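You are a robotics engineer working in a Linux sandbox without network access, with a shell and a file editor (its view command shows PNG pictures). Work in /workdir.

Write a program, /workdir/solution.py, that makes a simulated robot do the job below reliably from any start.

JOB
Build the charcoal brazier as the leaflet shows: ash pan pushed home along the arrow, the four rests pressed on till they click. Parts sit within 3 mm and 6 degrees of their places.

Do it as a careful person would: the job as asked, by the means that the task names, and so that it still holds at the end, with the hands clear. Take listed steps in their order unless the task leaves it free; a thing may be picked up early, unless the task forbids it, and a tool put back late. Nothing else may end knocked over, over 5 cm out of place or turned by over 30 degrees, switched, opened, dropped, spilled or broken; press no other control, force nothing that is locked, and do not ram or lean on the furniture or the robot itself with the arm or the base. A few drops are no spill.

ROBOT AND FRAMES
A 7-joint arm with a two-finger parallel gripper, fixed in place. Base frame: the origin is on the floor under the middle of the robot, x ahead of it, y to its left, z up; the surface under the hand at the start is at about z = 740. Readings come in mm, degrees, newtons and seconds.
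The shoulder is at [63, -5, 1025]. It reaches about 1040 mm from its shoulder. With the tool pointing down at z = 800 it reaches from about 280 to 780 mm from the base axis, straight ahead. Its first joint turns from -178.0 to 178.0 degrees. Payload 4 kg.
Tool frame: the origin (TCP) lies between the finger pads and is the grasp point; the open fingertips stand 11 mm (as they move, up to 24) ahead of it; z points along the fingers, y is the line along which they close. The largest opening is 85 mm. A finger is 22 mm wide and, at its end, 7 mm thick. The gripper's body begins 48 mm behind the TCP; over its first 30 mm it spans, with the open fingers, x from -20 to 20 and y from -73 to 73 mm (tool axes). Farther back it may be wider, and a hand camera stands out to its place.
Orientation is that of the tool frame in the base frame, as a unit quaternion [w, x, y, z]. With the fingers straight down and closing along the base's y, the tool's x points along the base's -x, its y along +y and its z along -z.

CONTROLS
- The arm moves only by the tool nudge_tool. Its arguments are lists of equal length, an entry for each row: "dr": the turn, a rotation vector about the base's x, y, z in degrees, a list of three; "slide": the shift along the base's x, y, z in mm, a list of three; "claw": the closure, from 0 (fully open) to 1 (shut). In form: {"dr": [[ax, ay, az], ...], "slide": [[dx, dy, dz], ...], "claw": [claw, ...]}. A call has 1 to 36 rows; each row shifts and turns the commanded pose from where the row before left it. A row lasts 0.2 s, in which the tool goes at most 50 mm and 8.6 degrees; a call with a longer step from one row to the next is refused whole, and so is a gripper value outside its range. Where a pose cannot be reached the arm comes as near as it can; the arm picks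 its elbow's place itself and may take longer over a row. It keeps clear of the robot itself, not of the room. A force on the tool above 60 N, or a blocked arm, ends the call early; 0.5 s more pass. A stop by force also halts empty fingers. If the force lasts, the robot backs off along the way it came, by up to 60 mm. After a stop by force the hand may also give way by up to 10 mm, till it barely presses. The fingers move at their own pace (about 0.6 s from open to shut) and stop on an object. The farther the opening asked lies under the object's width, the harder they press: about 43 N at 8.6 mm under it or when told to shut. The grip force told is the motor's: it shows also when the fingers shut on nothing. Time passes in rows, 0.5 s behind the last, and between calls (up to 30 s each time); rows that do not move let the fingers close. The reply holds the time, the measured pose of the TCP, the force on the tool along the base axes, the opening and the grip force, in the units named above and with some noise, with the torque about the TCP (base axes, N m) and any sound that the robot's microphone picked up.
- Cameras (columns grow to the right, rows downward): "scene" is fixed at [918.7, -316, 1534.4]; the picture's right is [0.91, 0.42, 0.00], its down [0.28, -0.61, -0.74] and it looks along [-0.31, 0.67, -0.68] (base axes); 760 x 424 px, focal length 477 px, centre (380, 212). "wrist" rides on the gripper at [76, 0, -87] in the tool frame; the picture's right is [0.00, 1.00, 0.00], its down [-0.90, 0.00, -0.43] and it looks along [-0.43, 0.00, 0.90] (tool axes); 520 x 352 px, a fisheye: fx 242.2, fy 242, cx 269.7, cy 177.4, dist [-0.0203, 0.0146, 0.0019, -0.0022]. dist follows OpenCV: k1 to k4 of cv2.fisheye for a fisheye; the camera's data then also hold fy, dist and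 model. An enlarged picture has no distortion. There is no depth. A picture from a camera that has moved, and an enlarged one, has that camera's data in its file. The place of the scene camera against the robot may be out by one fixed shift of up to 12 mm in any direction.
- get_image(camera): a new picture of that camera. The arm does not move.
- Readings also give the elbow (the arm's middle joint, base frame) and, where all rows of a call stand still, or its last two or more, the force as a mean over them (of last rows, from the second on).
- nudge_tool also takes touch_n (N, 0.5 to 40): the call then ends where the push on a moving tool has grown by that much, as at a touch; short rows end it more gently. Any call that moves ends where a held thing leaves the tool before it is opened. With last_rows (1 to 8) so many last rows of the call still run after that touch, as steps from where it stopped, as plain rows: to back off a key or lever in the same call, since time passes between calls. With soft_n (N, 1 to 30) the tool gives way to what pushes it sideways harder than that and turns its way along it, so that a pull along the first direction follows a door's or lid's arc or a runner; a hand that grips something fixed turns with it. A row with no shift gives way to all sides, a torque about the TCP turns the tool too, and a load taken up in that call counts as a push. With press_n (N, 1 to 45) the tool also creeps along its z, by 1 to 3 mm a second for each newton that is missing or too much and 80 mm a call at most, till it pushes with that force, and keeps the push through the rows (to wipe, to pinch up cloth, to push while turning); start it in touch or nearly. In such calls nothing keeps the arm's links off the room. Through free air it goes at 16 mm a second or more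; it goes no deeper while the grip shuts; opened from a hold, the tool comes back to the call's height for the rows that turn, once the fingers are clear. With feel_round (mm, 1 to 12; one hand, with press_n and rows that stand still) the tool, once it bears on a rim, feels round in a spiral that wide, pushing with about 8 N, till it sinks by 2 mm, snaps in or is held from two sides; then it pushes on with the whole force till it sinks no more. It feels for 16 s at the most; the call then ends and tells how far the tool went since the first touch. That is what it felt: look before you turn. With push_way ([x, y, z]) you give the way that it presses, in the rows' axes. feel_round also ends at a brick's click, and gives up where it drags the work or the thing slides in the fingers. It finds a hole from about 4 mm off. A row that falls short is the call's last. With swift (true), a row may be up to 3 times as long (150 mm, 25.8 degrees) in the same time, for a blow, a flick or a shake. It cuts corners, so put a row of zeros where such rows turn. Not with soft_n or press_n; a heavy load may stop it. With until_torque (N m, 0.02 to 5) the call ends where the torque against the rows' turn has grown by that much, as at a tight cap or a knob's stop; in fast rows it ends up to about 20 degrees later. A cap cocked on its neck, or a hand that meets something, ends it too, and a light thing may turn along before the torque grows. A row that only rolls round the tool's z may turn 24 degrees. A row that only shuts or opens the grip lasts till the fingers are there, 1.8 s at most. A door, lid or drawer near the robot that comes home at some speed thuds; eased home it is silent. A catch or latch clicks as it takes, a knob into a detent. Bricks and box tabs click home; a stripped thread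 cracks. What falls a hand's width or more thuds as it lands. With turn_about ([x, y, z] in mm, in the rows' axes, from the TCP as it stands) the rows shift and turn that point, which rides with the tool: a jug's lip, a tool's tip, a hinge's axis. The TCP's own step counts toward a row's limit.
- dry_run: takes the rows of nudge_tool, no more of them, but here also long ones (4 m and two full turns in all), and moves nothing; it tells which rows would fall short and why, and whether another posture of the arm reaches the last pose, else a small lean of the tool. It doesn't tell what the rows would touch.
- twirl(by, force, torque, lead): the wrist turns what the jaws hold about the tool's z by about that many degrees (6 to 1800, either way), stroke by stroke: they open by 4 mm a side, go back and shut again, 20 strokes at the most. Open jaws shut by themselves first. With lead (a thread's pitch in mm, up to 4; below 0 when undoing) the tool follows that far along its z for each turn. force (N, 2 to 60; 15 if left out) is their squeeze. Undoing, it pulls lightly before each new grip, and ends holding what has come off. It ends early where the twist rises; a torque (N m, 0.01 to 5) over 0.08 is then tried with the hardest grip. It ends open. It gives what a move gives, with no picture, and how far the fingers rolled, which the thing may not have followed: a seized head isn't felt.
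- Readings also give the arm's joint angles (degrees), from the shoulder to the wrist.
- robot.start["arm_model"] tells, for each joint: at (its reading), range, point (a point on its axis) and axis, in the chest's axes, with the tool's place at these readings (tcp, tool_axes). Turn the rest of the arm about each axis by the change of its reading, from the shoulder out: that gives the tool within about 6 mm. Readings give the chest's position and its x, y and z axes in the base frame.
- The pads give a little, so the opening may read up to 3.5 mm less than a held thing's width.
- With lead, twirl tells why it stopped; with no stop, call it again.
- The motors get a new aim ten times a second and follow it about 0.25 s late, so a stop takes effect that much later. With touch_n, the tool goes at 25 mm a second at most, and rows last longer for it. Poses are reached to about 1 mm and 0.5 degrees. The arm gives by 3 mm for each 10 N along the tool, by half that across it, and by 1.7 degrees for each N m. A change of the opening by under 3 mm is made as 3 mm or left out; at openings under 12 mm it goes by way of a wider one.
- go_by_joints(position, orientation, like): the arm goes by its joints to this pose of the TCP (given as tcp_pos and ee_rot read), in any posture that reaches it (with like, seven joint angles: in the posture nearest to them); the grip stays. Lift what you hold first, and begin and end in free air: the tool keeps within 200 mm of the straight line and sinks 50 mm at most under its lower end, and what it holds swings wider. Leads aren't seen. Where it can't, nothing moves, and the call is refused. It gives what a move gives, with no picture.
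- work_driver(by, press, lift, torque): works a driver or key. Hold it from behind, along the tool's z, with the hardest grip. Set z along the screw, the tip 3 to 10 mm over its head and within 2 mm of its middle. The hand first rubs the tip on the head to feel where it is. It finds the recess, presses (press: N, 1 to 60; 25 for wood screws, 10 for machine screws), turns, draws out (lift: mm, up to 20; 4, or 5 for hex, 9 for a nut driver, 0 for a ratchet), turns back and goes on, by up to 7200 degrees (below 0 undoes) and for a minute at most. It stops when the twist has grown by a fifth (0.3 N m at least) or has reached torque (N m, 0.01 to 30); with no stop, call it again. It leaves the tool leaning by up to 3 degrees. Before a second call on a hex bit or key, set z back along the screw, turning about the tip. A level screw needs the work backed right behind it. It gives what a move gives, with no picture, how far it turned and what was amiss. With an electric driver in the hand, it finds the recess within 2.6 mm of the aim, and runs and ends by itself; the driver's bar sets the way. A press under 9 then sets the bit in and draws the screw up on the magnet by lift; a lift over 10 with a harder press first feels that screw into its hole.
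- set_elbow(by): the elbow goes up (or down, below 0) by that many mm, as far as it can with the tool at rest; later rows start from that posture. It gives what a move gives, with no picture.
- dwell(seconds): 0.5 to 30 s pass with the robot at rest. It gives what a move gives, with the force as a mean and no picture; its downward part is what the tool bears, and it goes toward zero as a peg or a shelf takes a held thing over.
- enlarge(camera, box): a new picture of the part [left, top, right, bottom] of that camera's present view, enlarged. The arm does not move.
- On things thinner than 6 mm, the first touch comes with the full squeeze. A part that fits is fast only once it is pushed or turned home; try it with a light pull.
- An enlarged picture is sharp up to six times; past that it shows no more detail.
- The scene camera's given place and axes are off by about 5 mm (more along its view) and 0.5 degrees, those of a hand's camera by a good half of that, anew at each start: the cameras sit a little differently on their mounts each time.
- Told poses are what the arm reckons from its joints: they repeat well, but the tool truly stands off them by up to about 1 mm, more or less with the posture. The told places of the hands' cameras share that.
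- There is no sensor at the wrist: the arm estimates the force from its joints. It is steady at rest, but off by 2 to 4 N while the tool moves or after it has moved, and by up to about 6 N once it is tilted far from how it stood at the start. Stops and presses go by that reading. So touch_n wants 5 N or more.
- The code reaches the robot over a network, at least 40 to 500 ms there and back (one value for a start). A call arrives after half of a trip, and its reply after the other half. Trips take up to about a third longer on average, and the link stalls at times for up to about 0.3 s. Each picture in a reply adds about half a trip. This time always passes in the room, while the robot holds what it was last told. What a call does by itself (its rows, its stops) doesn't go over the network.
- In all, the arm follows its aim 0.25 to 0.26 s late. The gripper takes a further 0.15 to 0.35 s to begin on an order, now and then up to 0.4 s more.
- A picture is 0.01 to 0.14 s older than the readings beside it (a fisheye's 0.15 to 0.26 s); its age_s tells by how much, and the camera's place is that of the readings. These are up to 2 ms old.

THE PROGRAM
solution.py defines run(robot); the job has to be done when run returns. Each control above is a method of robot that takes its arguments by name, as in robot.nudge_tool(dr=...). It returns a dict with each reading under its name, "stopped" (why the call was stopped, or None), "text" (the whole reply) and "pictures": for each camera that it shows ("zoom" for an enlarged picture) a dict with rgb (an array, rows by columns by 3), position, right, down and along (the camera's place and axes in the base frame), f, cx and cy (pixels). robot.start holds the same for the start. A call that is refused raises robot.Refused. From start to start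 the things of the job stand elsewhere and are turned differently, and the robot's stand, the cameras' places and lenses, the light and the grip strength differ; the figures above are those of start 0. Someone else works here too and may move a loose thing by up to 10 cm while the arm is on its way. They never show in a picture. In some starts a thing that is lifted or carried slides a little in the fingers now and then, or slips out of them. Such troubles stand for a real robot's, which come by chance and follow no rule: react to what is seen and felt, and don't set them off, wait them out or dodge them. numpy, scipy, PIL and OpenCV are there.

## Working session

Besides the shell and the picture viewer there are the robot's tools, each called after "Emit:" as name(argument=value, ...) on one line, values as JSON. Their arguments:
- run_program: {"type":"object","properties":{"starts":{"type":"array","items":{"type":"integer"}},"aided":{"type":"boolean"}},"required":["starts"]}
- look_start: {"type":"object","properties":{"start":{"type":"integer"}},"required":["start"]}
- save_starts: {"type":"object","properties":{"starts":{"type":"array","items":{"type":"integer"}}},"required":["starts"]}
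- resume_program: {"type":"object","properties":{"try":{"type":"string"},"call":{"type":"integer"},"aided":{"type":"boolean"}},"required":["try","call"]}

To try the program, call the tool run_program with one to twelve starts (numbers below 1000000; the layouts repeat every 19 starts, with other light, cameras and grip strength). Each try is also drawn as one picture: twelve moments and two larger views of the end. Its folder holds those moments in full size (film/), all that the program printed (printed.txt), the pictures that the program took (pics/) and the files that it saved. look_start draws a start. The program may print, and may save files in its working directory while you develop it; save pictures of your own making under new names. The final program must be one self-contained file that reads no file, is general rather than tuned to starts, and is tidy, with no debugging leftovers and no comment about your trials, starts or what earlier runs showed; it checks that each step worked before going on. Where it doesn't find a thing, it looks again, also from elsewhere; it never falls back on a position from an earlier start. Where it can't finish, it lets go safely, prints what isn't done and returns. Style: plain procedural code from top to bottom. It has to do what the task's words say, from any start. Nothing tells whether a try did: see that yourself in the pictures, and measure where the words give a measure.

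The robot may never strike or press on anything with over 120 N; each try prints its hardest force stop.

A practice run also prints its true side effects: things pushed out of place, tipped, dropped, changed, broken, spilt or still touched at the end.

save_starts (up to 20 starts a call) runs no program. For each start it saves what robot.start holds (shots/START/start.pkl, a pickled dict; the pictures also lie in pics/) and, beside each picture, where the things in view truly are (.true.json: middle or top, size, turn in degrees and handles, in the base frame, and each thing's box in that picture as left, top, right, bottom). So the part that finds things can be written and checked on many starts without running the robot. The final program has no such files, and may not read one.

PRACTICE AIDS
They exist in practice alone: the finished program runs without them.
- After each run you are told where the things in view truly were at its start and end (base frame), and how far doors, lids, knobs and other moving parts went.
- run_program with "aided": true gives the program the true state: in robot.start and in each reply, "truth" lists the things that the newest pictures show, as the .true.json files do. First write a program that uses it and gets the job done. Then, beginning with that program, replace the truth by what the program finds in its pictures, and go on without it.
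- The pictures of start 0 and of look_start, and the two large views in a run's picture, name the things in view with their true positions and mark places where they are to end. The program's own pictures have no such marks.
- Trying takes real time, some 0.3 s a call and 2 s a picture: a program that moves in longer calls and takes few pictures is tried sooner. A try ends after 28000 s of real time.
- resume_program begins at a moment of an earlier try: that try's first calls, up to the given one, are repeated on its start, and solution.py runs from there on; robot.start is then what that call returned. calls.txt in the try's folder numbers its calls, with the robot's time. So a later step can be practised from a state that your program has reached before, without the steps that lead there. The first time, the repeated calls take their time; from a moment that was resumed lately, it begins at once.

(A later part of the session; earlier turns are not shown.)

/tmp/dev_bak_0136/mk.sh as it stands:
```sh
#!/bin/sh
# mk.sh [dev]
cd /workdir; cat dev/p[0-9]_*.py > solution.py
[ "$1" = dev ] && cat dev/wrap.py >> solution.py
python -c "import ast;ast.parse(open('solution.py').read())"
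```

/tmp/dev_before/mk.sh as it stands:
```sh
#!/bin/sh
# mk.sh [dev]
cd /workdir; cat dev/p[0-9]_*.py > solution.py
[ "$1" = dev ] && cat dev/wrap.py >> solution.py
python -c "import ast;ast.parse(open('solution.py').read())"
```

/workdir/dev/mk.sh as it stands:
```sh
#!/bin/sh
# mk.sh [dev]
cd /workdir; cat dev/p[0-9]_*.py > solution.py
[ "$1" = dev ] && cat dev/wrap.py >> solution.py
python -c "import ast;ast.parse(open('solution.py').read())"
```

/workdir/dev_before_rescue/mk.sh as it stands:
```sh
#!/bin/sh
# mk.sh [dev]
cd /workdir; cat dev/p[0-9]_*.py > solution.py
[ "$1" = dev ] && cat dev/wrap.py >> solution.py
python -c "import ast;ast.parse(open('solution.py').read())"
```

```bash
cd /workdir; for d in runs/072*; do echo == $d; grep -E "touch (30|35|40)|pop|snap|press|!!" $d/log.txt | cut -c1-200; done; sed -n '/======== rest/,$p' runs/072_start162/log.txt | head -30 | cut -c1-200
```

```text
== runs/072_start162
  516     #317 rows 8  dz -40.0 tcp [470.7 108.9 875.6] F [0.3 0.5 0.4] gap 25.5 touch 30 stopped in row 6: the force on the tool changed by as much a snap
  555     #343 rows 8  dz -40.0 tcp [595.4 192.4 875.8] F [-0.9  0.5  1.6] gap 25.5 touch 30 stopped in row 6: the force on the tool changed by as much a snap
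  590     #369 rows 9  dz -40.0 tcp [511.3 316.7 875.8] F [-0.3  0.3 -0.2] gap 26.0 touch 30 stopped in row 7: the force on the tool changed by as much a snap
  630     #395 rows 8  dz -40.0 tcp [385.7 230.5 877.3] F [ 0.7  2.  -2.3] gap 25.5 touch 30 stopped in row 5: the force on the tool changed by as much a snap
== runs/072_start163
  532     #302 rows 8  dz -40.0 tcp [537.3  56.6 875.4] F [-2.5 -0.9  1.4] gap 25.6 touch 30 stopped in row 6: the force on the tool changed by as much a snap
  574     #328 rows 9  dz -40.0 tcp [687.9  51.5 875.6] F [-1.5 -1.3  2.3] gap 25.6 touch 30 stopped in row 7: the force on the tool changed by as much a snap
  614     #354 rows 8  dz -40.0 tcp [691.  200.1 877.4] F [-2.9 -2.5  1.6] gap 26.0 touch 30 stopped in row 7: the force on the tool changed by as much a 
  624     #361 rows 10  dz -45.0 tcp [689.1 198.6 907.1] F [-3.8 -2.6  3.9] gap 0.0 touch 30 stopped in row 7: the force on the tool changed by as much a snap
  664     #386 rows 9  dz -40.0 tcp [539.5 206.7 877. ] F [-1.1 -2.5  1.1] gap 25.6 touch 30 stopped in row 6: the force on the tool changed by as much a snap
== runs/072_start164
  628     #384 rows 8  dz -40.0 tcp [402.7 552.1 875.9] F [-1.2 -0.7 -0.2] gap 25.5 touch 30 stopped in row 7: the force on the tool changed by as much a snap
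  667     #410 rows 9  dz -40.0 tcp [334.1 419.  875.9] F [-1.2 -1.2  0.6] gap 24.7 touch 30 stopped in row 7: the force on the tool changed by as much a snap
  704     #436 rows 9  dz -40.0 tcp [465.1 346.5 877.4] F [-0.3 -0.5  0.8] gap 25.5 touch 30 stopped in row 6: the force on the tool changed by as much a snap
  742     #462 rows 8  dz -40.0 tcp [534.  479.  877.5] F [-0.6 -0.6  1. ] gap 25.5 touch 30 stopped in row 7: the force on the tool changed by as much a snap
== runs/072_start165
  459     #282 rows 9  dz -40.0 tcp [626.8  46.6 875.8] F [0.8 1.2 3.8] gap 25.2 touch 30 stopped in row 7: the force on the tool changed by as much a 
  469     #289 rows 9  dz -45.0 tcp [626.3  47.3 907. ] F [ 1.  -0.9  2.2] gap 0.0 touch 30 stopped in row 6: the force on the tool changed by as much a snap
  507     #314 rows 9  dz -40.0 tcp [574.9 187.7 875.5] F [ 1.3 -1.1  1.8] gap 25.6 touch 30 stopped in row 6: the force on the tool changed by as much a snap
  548     #340 rows 9  dz -40.0 tcp [434.9 135.7 875.5] F [ 1.2 -0.1  1.1] gap 24.8 touch 30 stopped in row 6: the force on the tool changed by as much a snap
  589     #366 rows 8  dz -40.0 tcp [486.1  -5.3 875.4] F [1.5 2.8 0.5] gap 25.6 touch 30 stopped in row 6: the force on the tool changed by as much a snap
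== runs/072_start166
  468     #302 rows 9  dz -40.0 tcp [405.8 273.7 875.8] F [ 1.3 -1.  -1.7] gap 25.2 touch 30 stopped in row 6: the force on the tool changed by as much a snap
  502     #328 rows 9  dz -40.0 tcp [550.5 319.8 875.3] F [ 1.9 -0.8  0.7] gap 25.6 touch 30 stopped in row 7: the force on the tool changed by as much a snap
  537     #354 rows 9  dz -40.0 tcp [502.2 460.7 877.5] F [ 0.9 -1.2 -0.4] gap 25.6 touch 30 stopped in row 8: the force on the tool changed by as much a snap
  573     #380 rows 8  dz -40.0 tcp [355.9 411.4 878. ] F [-0.5 -2.3  0.4] gap 24.8 touch 30 stopped in row 6: the force on the tool changed by as much a snap
== runs/072_start167
  596     #299 rows 9  dz -40.0 tcp [536.2 456.5 877. ] F [ 3.1  0.  -2. ] gap 25.2 touch 30 stopped in row 6: the force on the tool changed by as much a snap
  643     #325 rows 8  dz -40.0 tcp [476.8 593.1 877.3] F [ 1.  -2.3  0.4] gap 24.8 touch 30 stopped in row 8: the force on the tool changed by as much a snap
  688     #351 rows 8  dz -40.0 tcp [339.7 535.2 875.6] F [ 2.6 -0.3  0.3] gap 25.6 touch 30 stopped in row 8: the force on the tool changed by as much a 
  700     #358 rows 10  dz -45.0 tcp [340.6 535.8 906.9] F [ 3.1 -3.2  3.7] gap 0.0 touch 30 stopped in row 7: the force on the tool changed by as much a snap
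  746     #383 rows 8  dz -40.0 tcp [400.8 394.4 876.2] F [ 1.8 -1.6 -1.3] gap 25.6 touch 30 stopped in row 6: the force on the tool changed by as much a snap
  464 install ======== rest #281
  468   confirm rest False pic56 share [0.5] -
  468   confirm rest True pic56 share [0.85] -
  468   confirm rest True pic56 share [0.81] -
  468   spot rest True pic56 share [0.51, 0.48] -
  476   spot rest False pic57 share [0.05] -
  476 seek #289
  482   spot rest True pic58 share [0.58, 0.52, 0.12] -
  482   grasp rest False gap 44.0 lean 0 j1-az -2 j2.. [ 31  -3  63  11  81 -62] F 0
  482 install ======== rest #293
  486   confirm rest True pic59 share [0.61] -
  486   confirm rest True pic59 share [0.84] -
  492   spot rest True pic60 share [0.22, 0.22, 0.16] -
  495     #303 rows 8  dz -39.0 tcp [147.4 650.9 768.2] F [-2.9  2.9 -0.1] gap 44.0 touch 13.0  
  498   feel short 2.1
  499   grasp rest True gap 26.0 lean 0 j1-az -4 j2.. [ 64 -11  53  11  64 -28] F 42
  502   gauge pic61 share [0.89, 0.86] moved [ 0.1  0.1  0.4  0.1 -0.3 -0.1] - 
  509   confirm frame True pic62 share [0.83] -
  512   gauge pic63 share [0.8, 0.8] moved [ 0.2  0.1  0.3  0.1 -0.4 -0. ] - 
  512   find_pin pic63 share 0.9 off [-0.2  0.2]
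  514     #316 rows 6  dz -29.0 tcp [471.  108.5 880.7] F [-1.5 -1.   2.3] gap 26.0 touch 13.0  
  516   feel short 1.6
  516     #317 rows 8  dz -40.0 tcp [470.7 108.9 875.6] F [0.3 0.5 0.4] gap 25.5 touch 30 stopped in row 6: the force on the tool changed by as much a snap
  518   feel short 34.9
  518     #318 rows 1  dz 0.0 tcp [471.1 108.8 874.7] F [-0.5  0.4  0. ] gap 44.0 touch None  
  519     #319 rows 6  dz 55.0 tcp [471.  108.4 930.7] F [-0.3  0.1 -1.9] gap 44.0 touch None  
  521 install ======== rest #319
  521     #320 rows 14  dz 90.8 tcp [ 121.1  447.8 1021. ] F [-0.2  0.8  0.3] gap 44.0 touch None  
  525   confirm rest True pic64 share [0.6] -
  533   spot rest True pic65 share [0.91, 0.92] -
```

```bash
cd /workdir; dev/mk.sh; wc solution.py; python -m pyflakes solution.py 2>&1 | head; awk 'length>120' solution.py | wc -l; grep -n -E "open\(|pickle|truth|aided|time\.sleep|import " solution.py; sed -n 1,120p solution.py
```

```text
  2185  14142 100656 solution.py
python3.13: No module named pyflakes
0
8:from functools import lru_cache
9:from itertools import product
10:from types import SimpleNamespace
12:import cv2
13:import numpy as np
14:from scipy.spatial import ConvexHull
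15:from scipy.spatial.transform import Rotation
"""Builds the charcoal brazier in the order of its leaflet.

The hand camera finds the parts by their edges and colours. Each part is looked at before it is
gripped, measured again in the fingers, lowered into its place with a force guard, and checked there.
Lengths are in mm and angles in degrees. A part's origin lies under its middle; the frame's arrow
points along its +y.
"""
from functools import lru_cache
from itertools import product
from types import SimpleNamespace

import cv2
import numpy as np
from scipy.spatial import ConvexHull
from scipy.spatial.transform import Rotation

TABLE = 740.0
SHOULDER = np.array([60.0, 0.0, 1025.0])
WRIST = 309.5       # from the TCP back to the wrist joint
UPPER_ARM, FOREARM = 421.0, 314.0
REACH = 715.0       # from the shoulder to the wrist joint
ROW_TIME = 0.2
GRID = 3.0          # cell of the top views that are searched for parts
WHOLE_TABLE = (520, 170), (740, 980)    # middle and half size of the area that is searched

S = SimpleNamespace()   # what is known about the robot and the things on the table


class Thing(SimpleNamespace):
    """A thing on the table. No two are the same, even if they look it."""
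    __eq__, __ne__, __hash__ = object.__eq__, object.__ne__, object.__hash__


class Trouble(Exception):
    """A step has not gone as planned."""


# ---------------------------------------------------------------- poses (4 x 4 matrices, mm and degrees)

def unit(v):
    v = np.asarray(v, float)
    return v / (np.linalg.norm(v, axis=-1, keepdims=True) + 1e-12)


def pose(p=(0, 0, 0), turn=(0, 0, 0)):
    T = np.eye(4)
    T[:3, :3] = Rotation.from_rotvec(np.asarray(turn, float), degrees=True).as_matrix()
    T[:3, 3] = p
    return T


def flat(x, y, z, yaw=0.0):
    return pose((x, y, z), (0, 0, yaw))


def from_axes(p, x, y, z):
    T = np.eye(4)
    T[:3] = np.column_stack([x, y, z, p])
    return T


def inv(T):
    return np.linalg.inv(T)


def put(T, p):
    """Where points given in the axes of a pose, or of each of many poses, lie."""
    return np.asarray(p, float) @ np.swapaxes(T[..., :3, :3], -1, -2) + (T[:3, 3] if T.ndim == 2 else T[:, None, :3, 3])


def shifted(T, d):
    T = T.copy()
    T[:3, 3] += d
    return T


def raised(T, height):
    return shifted(T, (0, 0, height))


def turn_of(T):
    return Rotation.from_matrix(T[:3, :3]).as_rotvec(degrees=True)


def yaw_of(T):
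    return np.degrees(np.arctan2(T[1, 0] - T[0, 1], T[0, 0] + T[1, 1]))


def tilt_of(T):
    return np.degrees(np.arccos(np.clip(T[2, 2], -1, 1)))


def apart(A, B):
    """Distance and angle between two poses."""
    D = inv(A) @ B
    return np.linalg.norm(D[:3, 3]), np.linalg.norm(turn_of(D))


def wrap(a, period=360.0):
    return (a + period / 2) % period - period / 2


def heading(a):
    return np.array([np.cos(np.radians(a)), np.sin(np.radians(a)), 0.0])


def bearing(v):
    return np.degrees(np.arctan2(v[..., 1], v[..., 0]))


def ramp(v, zero, one):
    return np.clip((v - zero) / (one - zero), 0, 1)


# ---------------------------------------------------------------- shapes: edges to match, colours, convex solids

def box(xs, ys, zs):
    return np.array([(x, y, z) for x in xs for y in ys for z in zs], float)
```

```bash
cd /workdir; grep -n -E '#|"""' solution.py | sed -n '25,400p' | cut -c1-170
```

```text
301:    """A panel as it shows from the side."""
430:    """The fingers and their links in the tool's axes, for an opening in whole mm."""
447:    """The fingers with the gripper's body, the camera and the wrist."""
458:    """How far the fingertips stand ahead of the TCP."""
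468:# The least turn after which a thing looks the same (0: any turn).
471:# What it takes to believe in a thing: the score of its search, and the share of its edges that show.
476:# Poses that the search can't tell from the right one.
480:# The leaflet's steps: each part with its place on the frame.
484:# How far off its place a part with play may be measured to lie.
486:# The pan is carried from the first of these places to the last, and pushed from there by its knob.
491:    """Tool pose with the camera's side towards yaw and the fingers down, leaning towards that side."""
496:    """Grips round the point p of a part, with the fingertips no lower than floor."""
509:    """Ways to get a finger under an edge of a lying panel and raise that edge till the panel lies between the pads.
512:    """
533:ROLLS = [pose((0, 0, 13), (a, 0, 0)) for a in (-22, -12, 12, 22)]    # about the axis of a toppled rest
534:# A panel is taken by the middle of its top edge; further along it, or less deeply, only where it has to be.
554:# Poses of the shut fingers with their tips on the origin.
556:# Poses of the shut fingers against the pan's knob.
561:# ---------------------------------------------------------------- pictures
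564:    """The camera's pose in the tool's axes, as it is told."""
570:    """Where points lie in the hand camera's own picture."""
579:    """An enlarged picture of the hand camera that takes in the points as far as it can."""
603:    """How well each pixel fits each colour, from -1 to 1. Brightness is judged against the table's wood."""
630:# ---------------------------------------------------------------- finding a thing on the table
633:    """A part of the table as seen from straight above.
636:    """
668:    """The poses on the table at which a shape matches a top view, the best first, each with its score."""
693:# ---------------------------------------------------------------- fitting a shape's edges to pictures
696:    """For each visible edge point: its place, how its picture shifts as it moves, and the edges across it."""
720:    """How far edge points shift in their picture for shifts along, and turns about, the axes of A."""
725:    """The change of pose that lays most edge points on edges, by a narrowing random search."""
741:    """Offset of the sharpest edge near the middle of each profile, and how much it counts."""
751:    """The pose near T at which a shape's edges lie on those of the pictures, and the share of them that do.
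755:    """
783:# ---------------------------------------------------------------- finding a thing that may lie anyhow
786:    """Maps of a view: the distance to the nearest edge of each direction that no known thing explains,
787:    and the height below which the known things hide what there is."""
811:    """For edge points at many poses: their pixel, direction (one of eight), foreshortening and height."""
827:    """How well a shape fits the strange edges and the colours of some views, at each of many poses."""
843:    """The pose that best fits a shape which has fallen near p, in about one of the attitudes or at a guess.
846:    """
879:# ---------------------------------------------------------------- what the arm can reach, and what is in its way
882:    """Azimuth and radius round the arm's base, height, the hand's twist against the azimuth, and its lean."""
900:    """How far the wrist is from the shoulder at tool poses; infinite where the arm can't take a pose.
903:    """
914:    """How awkward rows of tool poses are; infinite if one is out of reach or twists the wrist too far."""
925:    """The things that a shape comes too near at any of the poses."""
930:    """At which of the poses a shape goes into the table, or into the plate that the arm stands on."""
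937:    """The hand and what it holds, as shapes with their poses in the tool's axes."""
942:    """The height at which things are carried over all else but the leaflet."""
944:    return max(tops + [TABLE + 126]) + (30 if S.held and S.held.kind in FACES else 20)  # a panel may slide unseen
953:    """The nearest pose, further in or out, that is within reach and clear of the leaflet."""
963:# ---------------------------------------------------------------- moving the arm
966:    """Takes in the readings of a reply. Tells why its call was stopped, if it was."""
972:    S.clicked = (S.clicked or "snap" in heard) and "pop" not in heard     # a pop is a click coming undone
977:    if S.held and S.gap < S.width - 1.5:    # the fingers are closing further, maybe on nothing
990:    """Moves the tool through the poses of path, easing in and out. Tells why it was stopped, if it was."""
1016:    if stopped and "left the tool" in stopped and not S.held:   # the arm has felt the last thing it touched go
1023:    """The shift that brings the held part, or else the TCP, to where it is at a pose of the tool.
1026:    """
1032:    """Takes out what is left of the way to a pose."""
1042:    """Goes straight up till the hand and what it holds are above the things on the table."""
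1049:    """Takes the hand up from a thing that it has touched, and makes sure that it gets there."""
1057:    """Takes the hand up, round the arm's base and down to a pose."""
1071:    """Goes straight to a pose if it is near and the way is free, else over the things."""
1083:    """Brings the arm back into line when its elbow has swung aside or its wrist has flipped over."""
1095:    """Shifts straight to a pose unless something is met, and tells how far short of it the tool has ended."""
1112:# ---------------------------------------------------------------- knowing where the things are
1113:# A thing is "fixed", "racked" (a panel in the rack), "loose" (level on the table), "astray" (lying anyhow) or "built".
1114:# While it has to be looked for again, its "lost" is the pose near which it should be.
1132:    """The frame and all that is built on it, as one shape."""
1136:        add_shape(m, SHAPES[part.kind], part.site, edges=part.kind != "grate")  # the grate has too much play to go by
1142:    """The share of the points that the camera sees from a tool pose, past some shapes."""
1151:    """A picture of the table round p, from over it or over a point aside of it, with the fingers out of the way."""
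1166:    """Pictures of all of the table that the arm can reach."""
1172:    """Where a kind of thing shows best in a top view, apart from the known things, and the share of its edges that do.
1175:    """
1194:    """Finds how the camera really sits on the hand, from three looks at the frame. Gives the frame's pose."""
1210:    """Adds the rack's four panels, of which the reddest is the front."""
1220:    """Looks over the table till the frame and all the other things are found."""
1248:    """The table's near edge: the clearest line, square with the rack, between the rack and the robot."""
1258:    """A rectangle that is safely on the table: square with its edge, and round all the things."""
1264:    """The points at which a thing touches the table, in the axes of the table's edge."""
1270:    """Notes a thing's pose; the parts put on the frame and the panels in the rack go with it."""
1279:    """A thing's shape, and the things that it is made of."""
1284:    """Corrects a thing's pose by pictures. Tells whether it is still about there."""
1295:    """Searches pictures for a thing on the table; an upset rest may have toppled. Tells whether it was found."""
1300:    loyalty = 1.25 if len(views) == 1 else 1    # one picture has to be clear about it before a rest changes its form
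1314:    """Measures a thing in pictures, or else searches them for it. Tells whether it shows."""
1319:    """Looks for a thing that is not where it was: near there from two sides, then all over the table."""
1328:    """Looks at the table round p, and brings what is known of the loose things there up to date."""
1342:    """Three pictures of the table round p from different sides."""
1348:    """Looks for a part that may have fallen, first from afar and then from close by, and notes how it lies."""
1387:    """Notes a fallen part's pose; of those that look the same, the one that stands most upright."""
1402:    """The pose in which a part would lie on the table, straight below a pose."""
1408:# ---------------------------------------------------------------- choosing grips and places
1410:# Setting a thing aside is as much bother as sliding the frame this far.
1415:    """The poses through which a part comes to a site on the frame, from the last back to the first."""
1421:    """The turns of a site that give the same result."""
1426:    """How far the frame's far corner has to skid sideways when it is slid by a post.
1429:    """
1437:    """The pose a share t along the even, level arc between two poses."""
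1444:    """The best grip to take a thing at start and bring it along one of the ways, with the loose things in its way."""
1455:        return None     # it is caught under the front
1462:    best, price = SimpleNamespace(cost=np.inf), 6 if lifting else 14    # the price of having to set a thing aside
1491:    """Other poses on the table for a thing, the nearest first, each with the length of the move."""
1503:    """How to bring a thing to another place on the table: lifted if it can be, else slid or dragged."""
1513:    """How to drag a fallen part to a goal, with the shut fingers pressed on it."""
1543:    """How to scoop up a panel that lies at start, and stand it at one of the goals."""
1568:    """The poses in which a panel can stand in its slot of the rack: on any edge, and facing either way."""
1574:    """How to stand a fallen panel in the rack, such that it can be taken from there.
1577:    """
1594:    """The next drag on a fallen panel's way to the table's edge, where a finger can get under it."""
1614:    to_go += 1000 * (to_go > to_go[lengths < 40].min(initial=np.inf))   # a drag has to bring it nearer, if any can
1627:    """How to stand up a rest that lies toppled at a pose."""
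1635:    """How to bring a thing to the nearest free place that suits and is clear of some shapes at their poses."""
1654:    """The nearest free pose on the table at which the held thing can be set down."""
1663:    """Whether every part can be put on the frame at this pose, clear of the rack and the leaflet."""
1686:    """How to slide the frame to the nearest pose at which it can be built on, with room for error."""
1707:# ---------------------------------------------------------------- taking, holding and letting go
1710:    """Closes the fingers on a thing. Tells whether it has: it may have been moved since it was seen."""
1745:    """Measures how the held part sits in the fingers. Tells whether it is still about where it was taken."""
1748:    pitch = 0.15 if S.held.kind in FACES else 1     # a panel is seen edge on, so its pitch and height hardly show
1766:    """Opens the fingers and takes them up and off what they held."""
1773:    """Lowers the held thing to a pose on the table, and lets go of it where it comes to stand."""
1786:    """Stands the griddle, hanging from its handle, on its far edge and lowers it round that edge towards a pose."""
1799:    """Stands the held panel in its slot of the rack."""
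1810:        if shorts[-1] < max(14, max(shorts) - 15):  # a panel that has slid ends higher, in the slot and beside it
1817:    """Lifts a thing to another place on the table, or a panel into the rack."""
1825:    """Grips a thing that is too heavy or too far away to be lifted, and slides it over the table."""
1830:        if stopped or S.gap > S.width + 2.5:    # it has begun to twist out of the fingers
1840:    """Presses the shut fingers on a fallen part and drags it along."""
1852:    """Gets a finger under an edge of a lying panel, raises that edge, grips it and stands the panel in the rack."""
1871:    """Moves a thing as planned, once the plan's way is free."""
1879:    """Sets aside a thing that is in the way of a plan, to where it won't be in the pan's way into the frame either."""
1890:# ---------------------------------------------------------------- putting parts on the frame
1893:    """A tool pose near top from which the brazier shows well past the held part."""
1905:    """Brings the held part near a place on the frame, and measures where the frame stands."""
1908:        if S.held.kind == "griddle":    # it swings down if it slides
1919:    """Brings the held part over a place on the frame, measuring both. Gives the tool's pose with the part there."""
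1932:    """Lowers a panel, the bowl, the grate or the griddle into its place. Tells whether it went all the way."""
1934:    if S.held.kind in ("grate", "griddle") and feel(raised(goal, 18)) < 3:  # nothing centres these two: look again
1944:    """Measures the held rest and its pin in one picture. Gives the tool's pose with the rest on the pin."""
1958:    """Sets a rest on its pin and presses it. Tells whether it is on the pin."""
1962:    if 7 < feel(goal) < 19:     # it stands on the pin's tip
1970:    """Presses on the top of a rest that is on its pin but has not clicked, harder each time."""
1984:    """Slides the pan through the front till the fingers are near it. Tells whether it got so far."""
1998:    """Pushes the pan by its knob along the arrow."""
2014:    """Looks at a part that was put on the frame, and tells whether it is at its site."""
2015:    across = (S.frame.pose @ site)[:3, 1] * (part.kind in FACES)    # a panel's height shows only from the side
2033:    """Looks whether the parts with the most play have been jolted. Those that have are no longer counted as built."""
2044:    """Takes the handiest part of a kind. Gives its site, or None if something else had to be done first."""
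2085:    """A part that has fallen into its site, or a pan that only needs pushing; and that site, turned as the part is."""
2096:    """One attempt at a step of the leaflet, or at what has to come first."""
2131:    """Puts back what is held, and takes the open hand up."""
2145:    """The numbers of the leaflet's steps that are not done."""
2150:    """Works through the leaflet. A step is repeated till it is done, with a recovery after each trouble."""
2167:                S.last_grip.cost += 0.5     # another grip may do better
```

Emit:
run_program(starts=[168,169,170,171,172,173,174])

```text
start 168: the program ran to its end; ended at 669 s after 417 calls; force stops 0; side effects: none; picture: runs/073_start168/film.png
truly, at the start (base frame, mm): brazier frame middle [568.0, 410.0, 803.0], turned -46.0 degrees; brazier front middle [200.0, 384.0, 793.0], turned -45.0 degrees; brazier wall middle [228.0, 412.0, 793.0], turned -45.0 degrees; brazier wall middle [259.0, 443.0, 793.0], turned -45.0 degrees; brazier wall middle [287.0, 472.0, 793.0], turned -45.0 degrees; ash pan middle [463.0, 228.0, 757.0], turned 5.0 degrees; fire bowl middle [462.0, 653.0, 775.0], turned 75.0 degrees; fire grate middle [719.0, 242.0, 756.0], turned 57.0 degrees; round griddle middle [825.0, 84.0, 760.0], turned 144.0 degrees; griddle rest middle [50.0, 569.0, 755.0], turned 141.0 degrees; griddle rest middle [387.0, 509.0, 755.0], turned 88.0 degrees; griddle rest middle [155.0, 704.0, 755.0], turned -62.0 degrees; griddle rest middle [630.0, -58.0, 755.0], turned 5.0 degrees
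truly, at the end (base frame, mm): brazier frame middle [534.0, 409.0, 803.0], turned -20.0 degrees; brazier front middle [508.0, 339.0, 803.0], turned 160.0 degrees; brazier wall middle [464.0, 435.0, 803.0], turned -110.0 degrees; ash pan middle [524.0, 384.0, 775.0], turned -20.0 degrees; fire bowl middle [534.0, 410.0, 836.0], turned 160.0 degrees; round griddle middle [534.0, 408.0, 894.0], turned 160.0 degrees; griddle rest middle [579.0, 312.0, 868.0], turned 144.0 degrees; griddle rest middle [631.0, 453.0, 868.0], turned 99.0 degrees; griddle rest middle [490.0, 505.0, 868.0], turned -52.0 degrees; griddle rest middle [438.0, 364.0, 868.0], turned 21.0 degrees
The brazier is built.

start 169: the program ran to its end; ended at 693 s after 444 calls; force stops 0; side effects: none; picture: runs/073_start169/film.png
truly, at the start (base frame, mm): brazier frame middle [589.0, 366.0, 803.0], turned 60.0 degrees; brazier front middle [271.0, 313.0, 793.0], turned -45.0 degrees; brazier wall middle [299.0, 342.0, 793.0], turned -45.0 degrees; brazier wall middle [330.0, 373.0, 793.0], turned -45.0 degrees; brazier wall middle [358.0, 401.0, 793.0], turned -45.0 degrees; ash pan middle [477.0, 163.0, 757.0], turned -92.0 degrees; fire bowl middle [447.0, 620.0, 775.0], turned 157.0 degrees; fire grate middle [678.0, 208.0, 756.0], turned -29.0 degrees; round griddle middle [795.0, 10.0, 760.0], turned -127.0 degrees; griddle rest middle [432.0, 312.0, 755.0], turned -61.0 degrees; griddle rest middle [387.0, 453.0, 755.0], turned 130.0 degrees; griddle rest middle [194.0, 502.0, 755.0], turned 83.0 degrees; griddle rest middle [545.0, 50.0, 755.0], turned -80.0 degrees
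truly, at the end (base frame, mm): brazier frame middle [534.0, 383.0, 803.0], turned 19.0 degrees; brazier front middle [558.0, 312.0, 803.0], turned -161.0 degrees; ash pan middle [544.0, 358.0, 775.0], turned 19.0 degrees; fire bowl middle [533.0, 383.0, 836.0], turned -161.0 degrees; round griddle middle [534.0, 383.0, 894.0], turned -160.0 degrees; griddle rest middle [629.0, 336.0, 868.0], turned -34.0 degrees; griddle rest middle [488.0, 287.0, 867.0], turned 125.0 degrees; griddle rest middle [580.0, 478.0, 868.0], turned 70.0 degrees; griddle rest middle [439.0, 429.0, 868.0], turned -90.0 degrees
The brazier is built.

start 170: the program ran to its end; ended at 540 s after 377 calls; force stops 0; side effects: none; picture: runs/073_start170/film.png
truly, at the start (base frame, mm): brazier frame middle [542.0, -44.0, 803.0], turned -90.0 degrees; brazier front middle [313.0, 230.0, 793.0], turned -90.0 degrees; brazier wall middle [353.0, 230.0, 793.0], turned -90.0 degrees; brazier wall middle [397.0, 230.0, 793.0], turned -90.0 degrees; brazier wall middle [437.0, 230.0, 793.0], turned -90.0 degrees; ash pan middle [353.0, -15.0, 757.0], turned 9.0 degrees; fire bowl middle [683.0, 253.0, 775.0], turned -96.0 degrees; fire grate middle [351.0, -362.0, 756.0], turned -166.0 degrees; round griddle middle [544.0, -372.0, 760.0], turned -99.0 degrees; griddle rest middle [505.0, 514.0, 755.0], turned 103.0 degrees; griddle rest middle [552.0, 291.0, 755.0], turned 70.0 degrees; griddle rest middle [430.0, 382.0, 755.0], turned -88.0 degrees; griddle rest middle [377.0, -524.0, 755.0], turned 164.0 degrees
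truly, at the end (base frame, mm): brazier frame middle [542.0, -44.0, 803.0], turned -90.0 degrees; brazier front middle [467.0, -45.0, 803.0], turned -90.0 degrees; brazier wall middle [542.0, -119.0, 803.0], turned -180.0 degrees; ash pan middle [515.0, -45.0, 775.0], turned -90.0 degrees; fire bowl middle [542.0, -45.0, 836.0], turned -90.0 degrees; round griddle middle [542.0, -44.0, 894.0], turned -89.0 degrees; griddle rest middle [467.0, -119.0, 868.0], turned 105.0 degrees; griddle rest middle [616.0, 32.0, 868.0], turned 69.0 degrees; griddle rest middle [466.0, 31.0, 867.0], turned -88.0 degrees; griddle rest middle [617.0, -118.0, 868.0], turned 166.0 degrees; charcoal brazier leaflet middle [857.0, -230.0, 873.0], turned -92.0 degrees
The brazier is built.

start 171: the program ran to its end; ended at 863 s after 490 calls; force stops 0; side effects: none; picture: runs/073_start171/film.png
truly, at the start (base frame, mm): brazier frame middle [604.0, 405.0, 803.0], turned -129.0 degrees; brazier front middle [236.0, 419.0, 793.0], turned -45.0 degrees; brazier wall middle [264.0, 448.0, 793.0], turned -45.0 degrees; brazier wall middle [295.0, 479.0, 793.0], turned -45.0 degrees; brazier wall middle [323.0, 507.0, 793.0], turned -45.0 degrees; ash pan middle [436.0, 265.0, 757.0], turned -163.0 degrees; fire bowl middle [486.0, 707.0, 775.0], turned 108.0 degrees; fire grate middle [675.0, 38.0, 756.0], turned 53.0 degrees; round griddle middle [761.0, 220.0, 760.0], turned -64.0 degrees; griddle rest middle [279.0, 682.0, 755.0], turned 168.0 degrees; griddle rest middle [228.0, 644.0, 755.0], turned -14.0 degrees; griddle rest middle [434.0, 497.0, 755.0], turned -117.0 degrees; griddle rest middle [558.0, 94.0, 755.0], turned 9.0 degrees
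truly, at the end (base frame, mm): brazier frame middle [615.0, 325.0, 803.0], turned -113.0 degrees; brazier wall middle [684.0, 297.0, 803.0], turned -113.0 degrees; brazier wall middle [585.0, 257.0, 803.0], turned 157.0 degrees; fire bowl middle [615.0, 325.0, 836.0], turned 67.0 degrees; round griddle middle [615.0, 325.0, 894.0], turned -113.0 degrees; griddle rest middle [575.0, 424.0, 868.0], turned 175.0 degrees; griddle rest middle [516.0, 286.0, 868.0], turned 23.0 degrees; griddle rest middle [713.0, 365.0, 868.0], turned -112.0 degrees; griddle rest middle [654.0, 227.0, 868.0], turned 24.0 degrees
Trying again: the rest has left the fingers
The brazier is built.

start 172: the program ran to its end; ended at 820 s after 482 calls; force stops 0; side effects: none; picture: runs/073_start172/film.png
truly, at the start (base frame, mm): brazier frame middle [500.0, 496.0, 803.0], turned 46.0 degrees; brazier front middle [165.0, 419.0, 793.0], turned -45.0 degrees; brazier wall middle [193.0, 448.0, 793.0], turned -45.0 degrees; brazier wall middle [224.0, 479.0, 793.0], turned -45.0 degrees; brazier wall middle [252.0, 507.0, 793.0], turned -45.0 degrees; ash pan middle [574.0, 278.0, 757.0], turned -27.0 degrees; fire bowl middle [443.0, 768.0, 775.0], turned -105.0 degrees; fire grate middle [363.0, 348.0, 756.0], turned 12.0 degrees; round griddle middle [782.0, 129.0, 760.0], turned -65.0 degrees; griddle rest middle [44.0, 633.0, 755.0], turned -123.0 degrees; griddle rest middle [201.0, 736.0, 755.0], turned 22.0 degrees; griddle rest middle [336.0, 570.0, 755.0], turned -48.0 degrees; griddle rest middle [558.0, 78.0, 755.0], turned -67.0 degrees
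truly, at the end (base frame, mm): brazier frame middle [462.0, 503.0, 803.0], turned 23.0 degrees; brazier wall middle [432.0, 572.0, 803.0], turned -157.0 degrees; brazier wall middle [393.0, 473.0, 803.0], turned -67.0 degrees; ash pan middle [473.0, 479.0, 775.0], turned 23.0 degrees; fire bowl middle [463.0, 502.0, 836.0], turned -157.0 degrees; fire grate middle [462.0, 503.0, 820.0], turned 23.0 degrees; round griddle middle [462.0, 503.0, 894.0], turned 23.0 degrees; griddle rest middle [501.0, 602.0, 868.0], turned -130.0 degrees; griddle rest middle [561.0, 464.0, 868.0], turned 13.0 degrees; griddle rest middle [423.0, 405.0, 868.0], turned -27.0 degrees; griddle rest middle [364.0, 542.0, 868.0], turned -83.0 degrees; charcoal brazier leaflet middle [850.0, 492.0, 873.0], turned -41.0 degrees
Trying again: the fingers met something beside the rest
Trying again: the fingers met something beside the rest
The brazier is built.

start 173: the program ran to its end; ended at 571 s after 383 calls; force stops 0; side effects: none; picture: runs/073_start173/film.png
truly, at the start (base frame, mm): brazier frame middle [573.0, 303.0, 803.0], turned 22.0 degrees; brazier front middle [200.0, 313.0, 793.0], turned -45.0 degrees; brazier wall middle [229.0, 342.0, 793.0], turned -45.0 degrees; brazier wall middle [259.0, 373.0, 793.0], turned -45.0 degrees; brazier wall middle [288.0, 401.0, 793.0], turned -45.0 degrees; ash pan middle [436.0, 160.0, 757.0], turned 53.0 degrees; fire bowl middle [446.0, 548.0, 775.0], turned 119.0 degrees; fire grate middle [680.0, -113.0, 756.0], turned 18.0 degrees; round griddle middle [750.0, 105.0, 760.0], turned 51.0 degrees; griddle rest middle [296.0, 465.0, 755.0], turned 132.0 degrees; griddle rest middle [158.0, 429.0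, 755.0], turned 122.0 degrees; griddle rest middle [242.0, 569.0, 755.0], turned -110.0 degrees; griddle rest middle [495.0, 52.0, 755.0], turned -125.0 degrees
truly, at the end (base frame, mm): brazier frame middle [573.0, 303.0, 803.0], turned 22.0 degrees; brazier wall middle [546.0, 372.0, 803.0], turned -158.0 degrees; brazier wall middle [504.0, 274.0, 803.0], turned -68.0 degrees; fire bowl middle [574.0, 303.0, 836.0], turned 22.0 degrees; round griddle middle [573.0, 303.0, 894.0], turned 22.0 degrees; griddle rest middle [615.0, 400.0, 868.0], turned 123.0 degrees; griddle rest middle [670.0, 261.0, 868.0], turned 84.0 degrees; griddle rest middle [475.0, 344.0, 868.0], turned -115.0 degrees; griddle rest middle [531.0, 205.0, 868.0], turned -134.0 degrees; charcoal brazier leaflet middle [882.0, 342.0, 873.0], turned -44.0 degrees
The brazier is built.

start 174: the program ran to its end; ended at 1218 s after 673 calls; force stops 0; side effects: none; picture: runs/073_start174/film.png
truly, at the start (base frame, mm): brazier frame middle [542.0, 452.0, 803.0], turned -62.0 degrees; brazier front middle [200.0, 455.0, 793.0], turned -45.0 degrees; brazier wall middle [229.0, 483.0, 793.0], turned -45.0 degrees; brazier wall middle [259.0, 514.0, 793.0], turned -45.0 degrees; brazier wall middle [288.0, 542.0, 793.0], turned -45.0 degrees; ash pan middle [372.0, 307.0, 757.0], turned -104.0 degrees; fire bowl middle [470.0, 704.0, 775.0], turned 47.0 degrees; fire grate middle [575.0, 121.0, 756.0], turned 54.0 degrees; round griddle middle [744.0, 255.0, 760.0], turned -152.0 degrees; griddle rest middle [358.0, 564.0, 755.0], turned 38.0 degrees; griddle rest middle [86.0, 639.0, 755.0], turned 154.0 degrees; griddle rest middle [309.0, 424.0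, 755.0], turned 78.0 degrees; griddle rest middle [788.0, 74.0, 755.0], turned -135.0 degrees
truly, at the end (base frame, mm): brazier frame middle [490.0, 441.0, 803.0], turned -20.0 degrees; brazier front middle [466.0, 370.0, 803.0], turned 160.0 degrees; brazier wall middle [561.0, 415.0, 803.0], turned -110.0 degrees; ash pan middle [481.0, 416.0, 775.0], turned -20.0 degrees; fire bowl middle [489.0, 441.0, 836.0], turned -20.0 degrees; round griddle middle [489.0, 440.0, 894.0], turned 160.0 degrees; griddle rest middle [586.0, 486.0, 868.0], turned 56.0 degrees; griddle rest middle [445.0, 537.0, 868.0], turned 167.0 degrees; griddle rest middle [536.0, 345.0, 868.0], turned 58.0 degrees; griddle rest middle [395.0, 395.0, 868.0], turned -124.0 degrees; charcoal brazier leaflet middle [852.0, 505.0, 873.0], turned -46.0 degrees
Trying again: the wall has left the fingers
The brazier is built.
```

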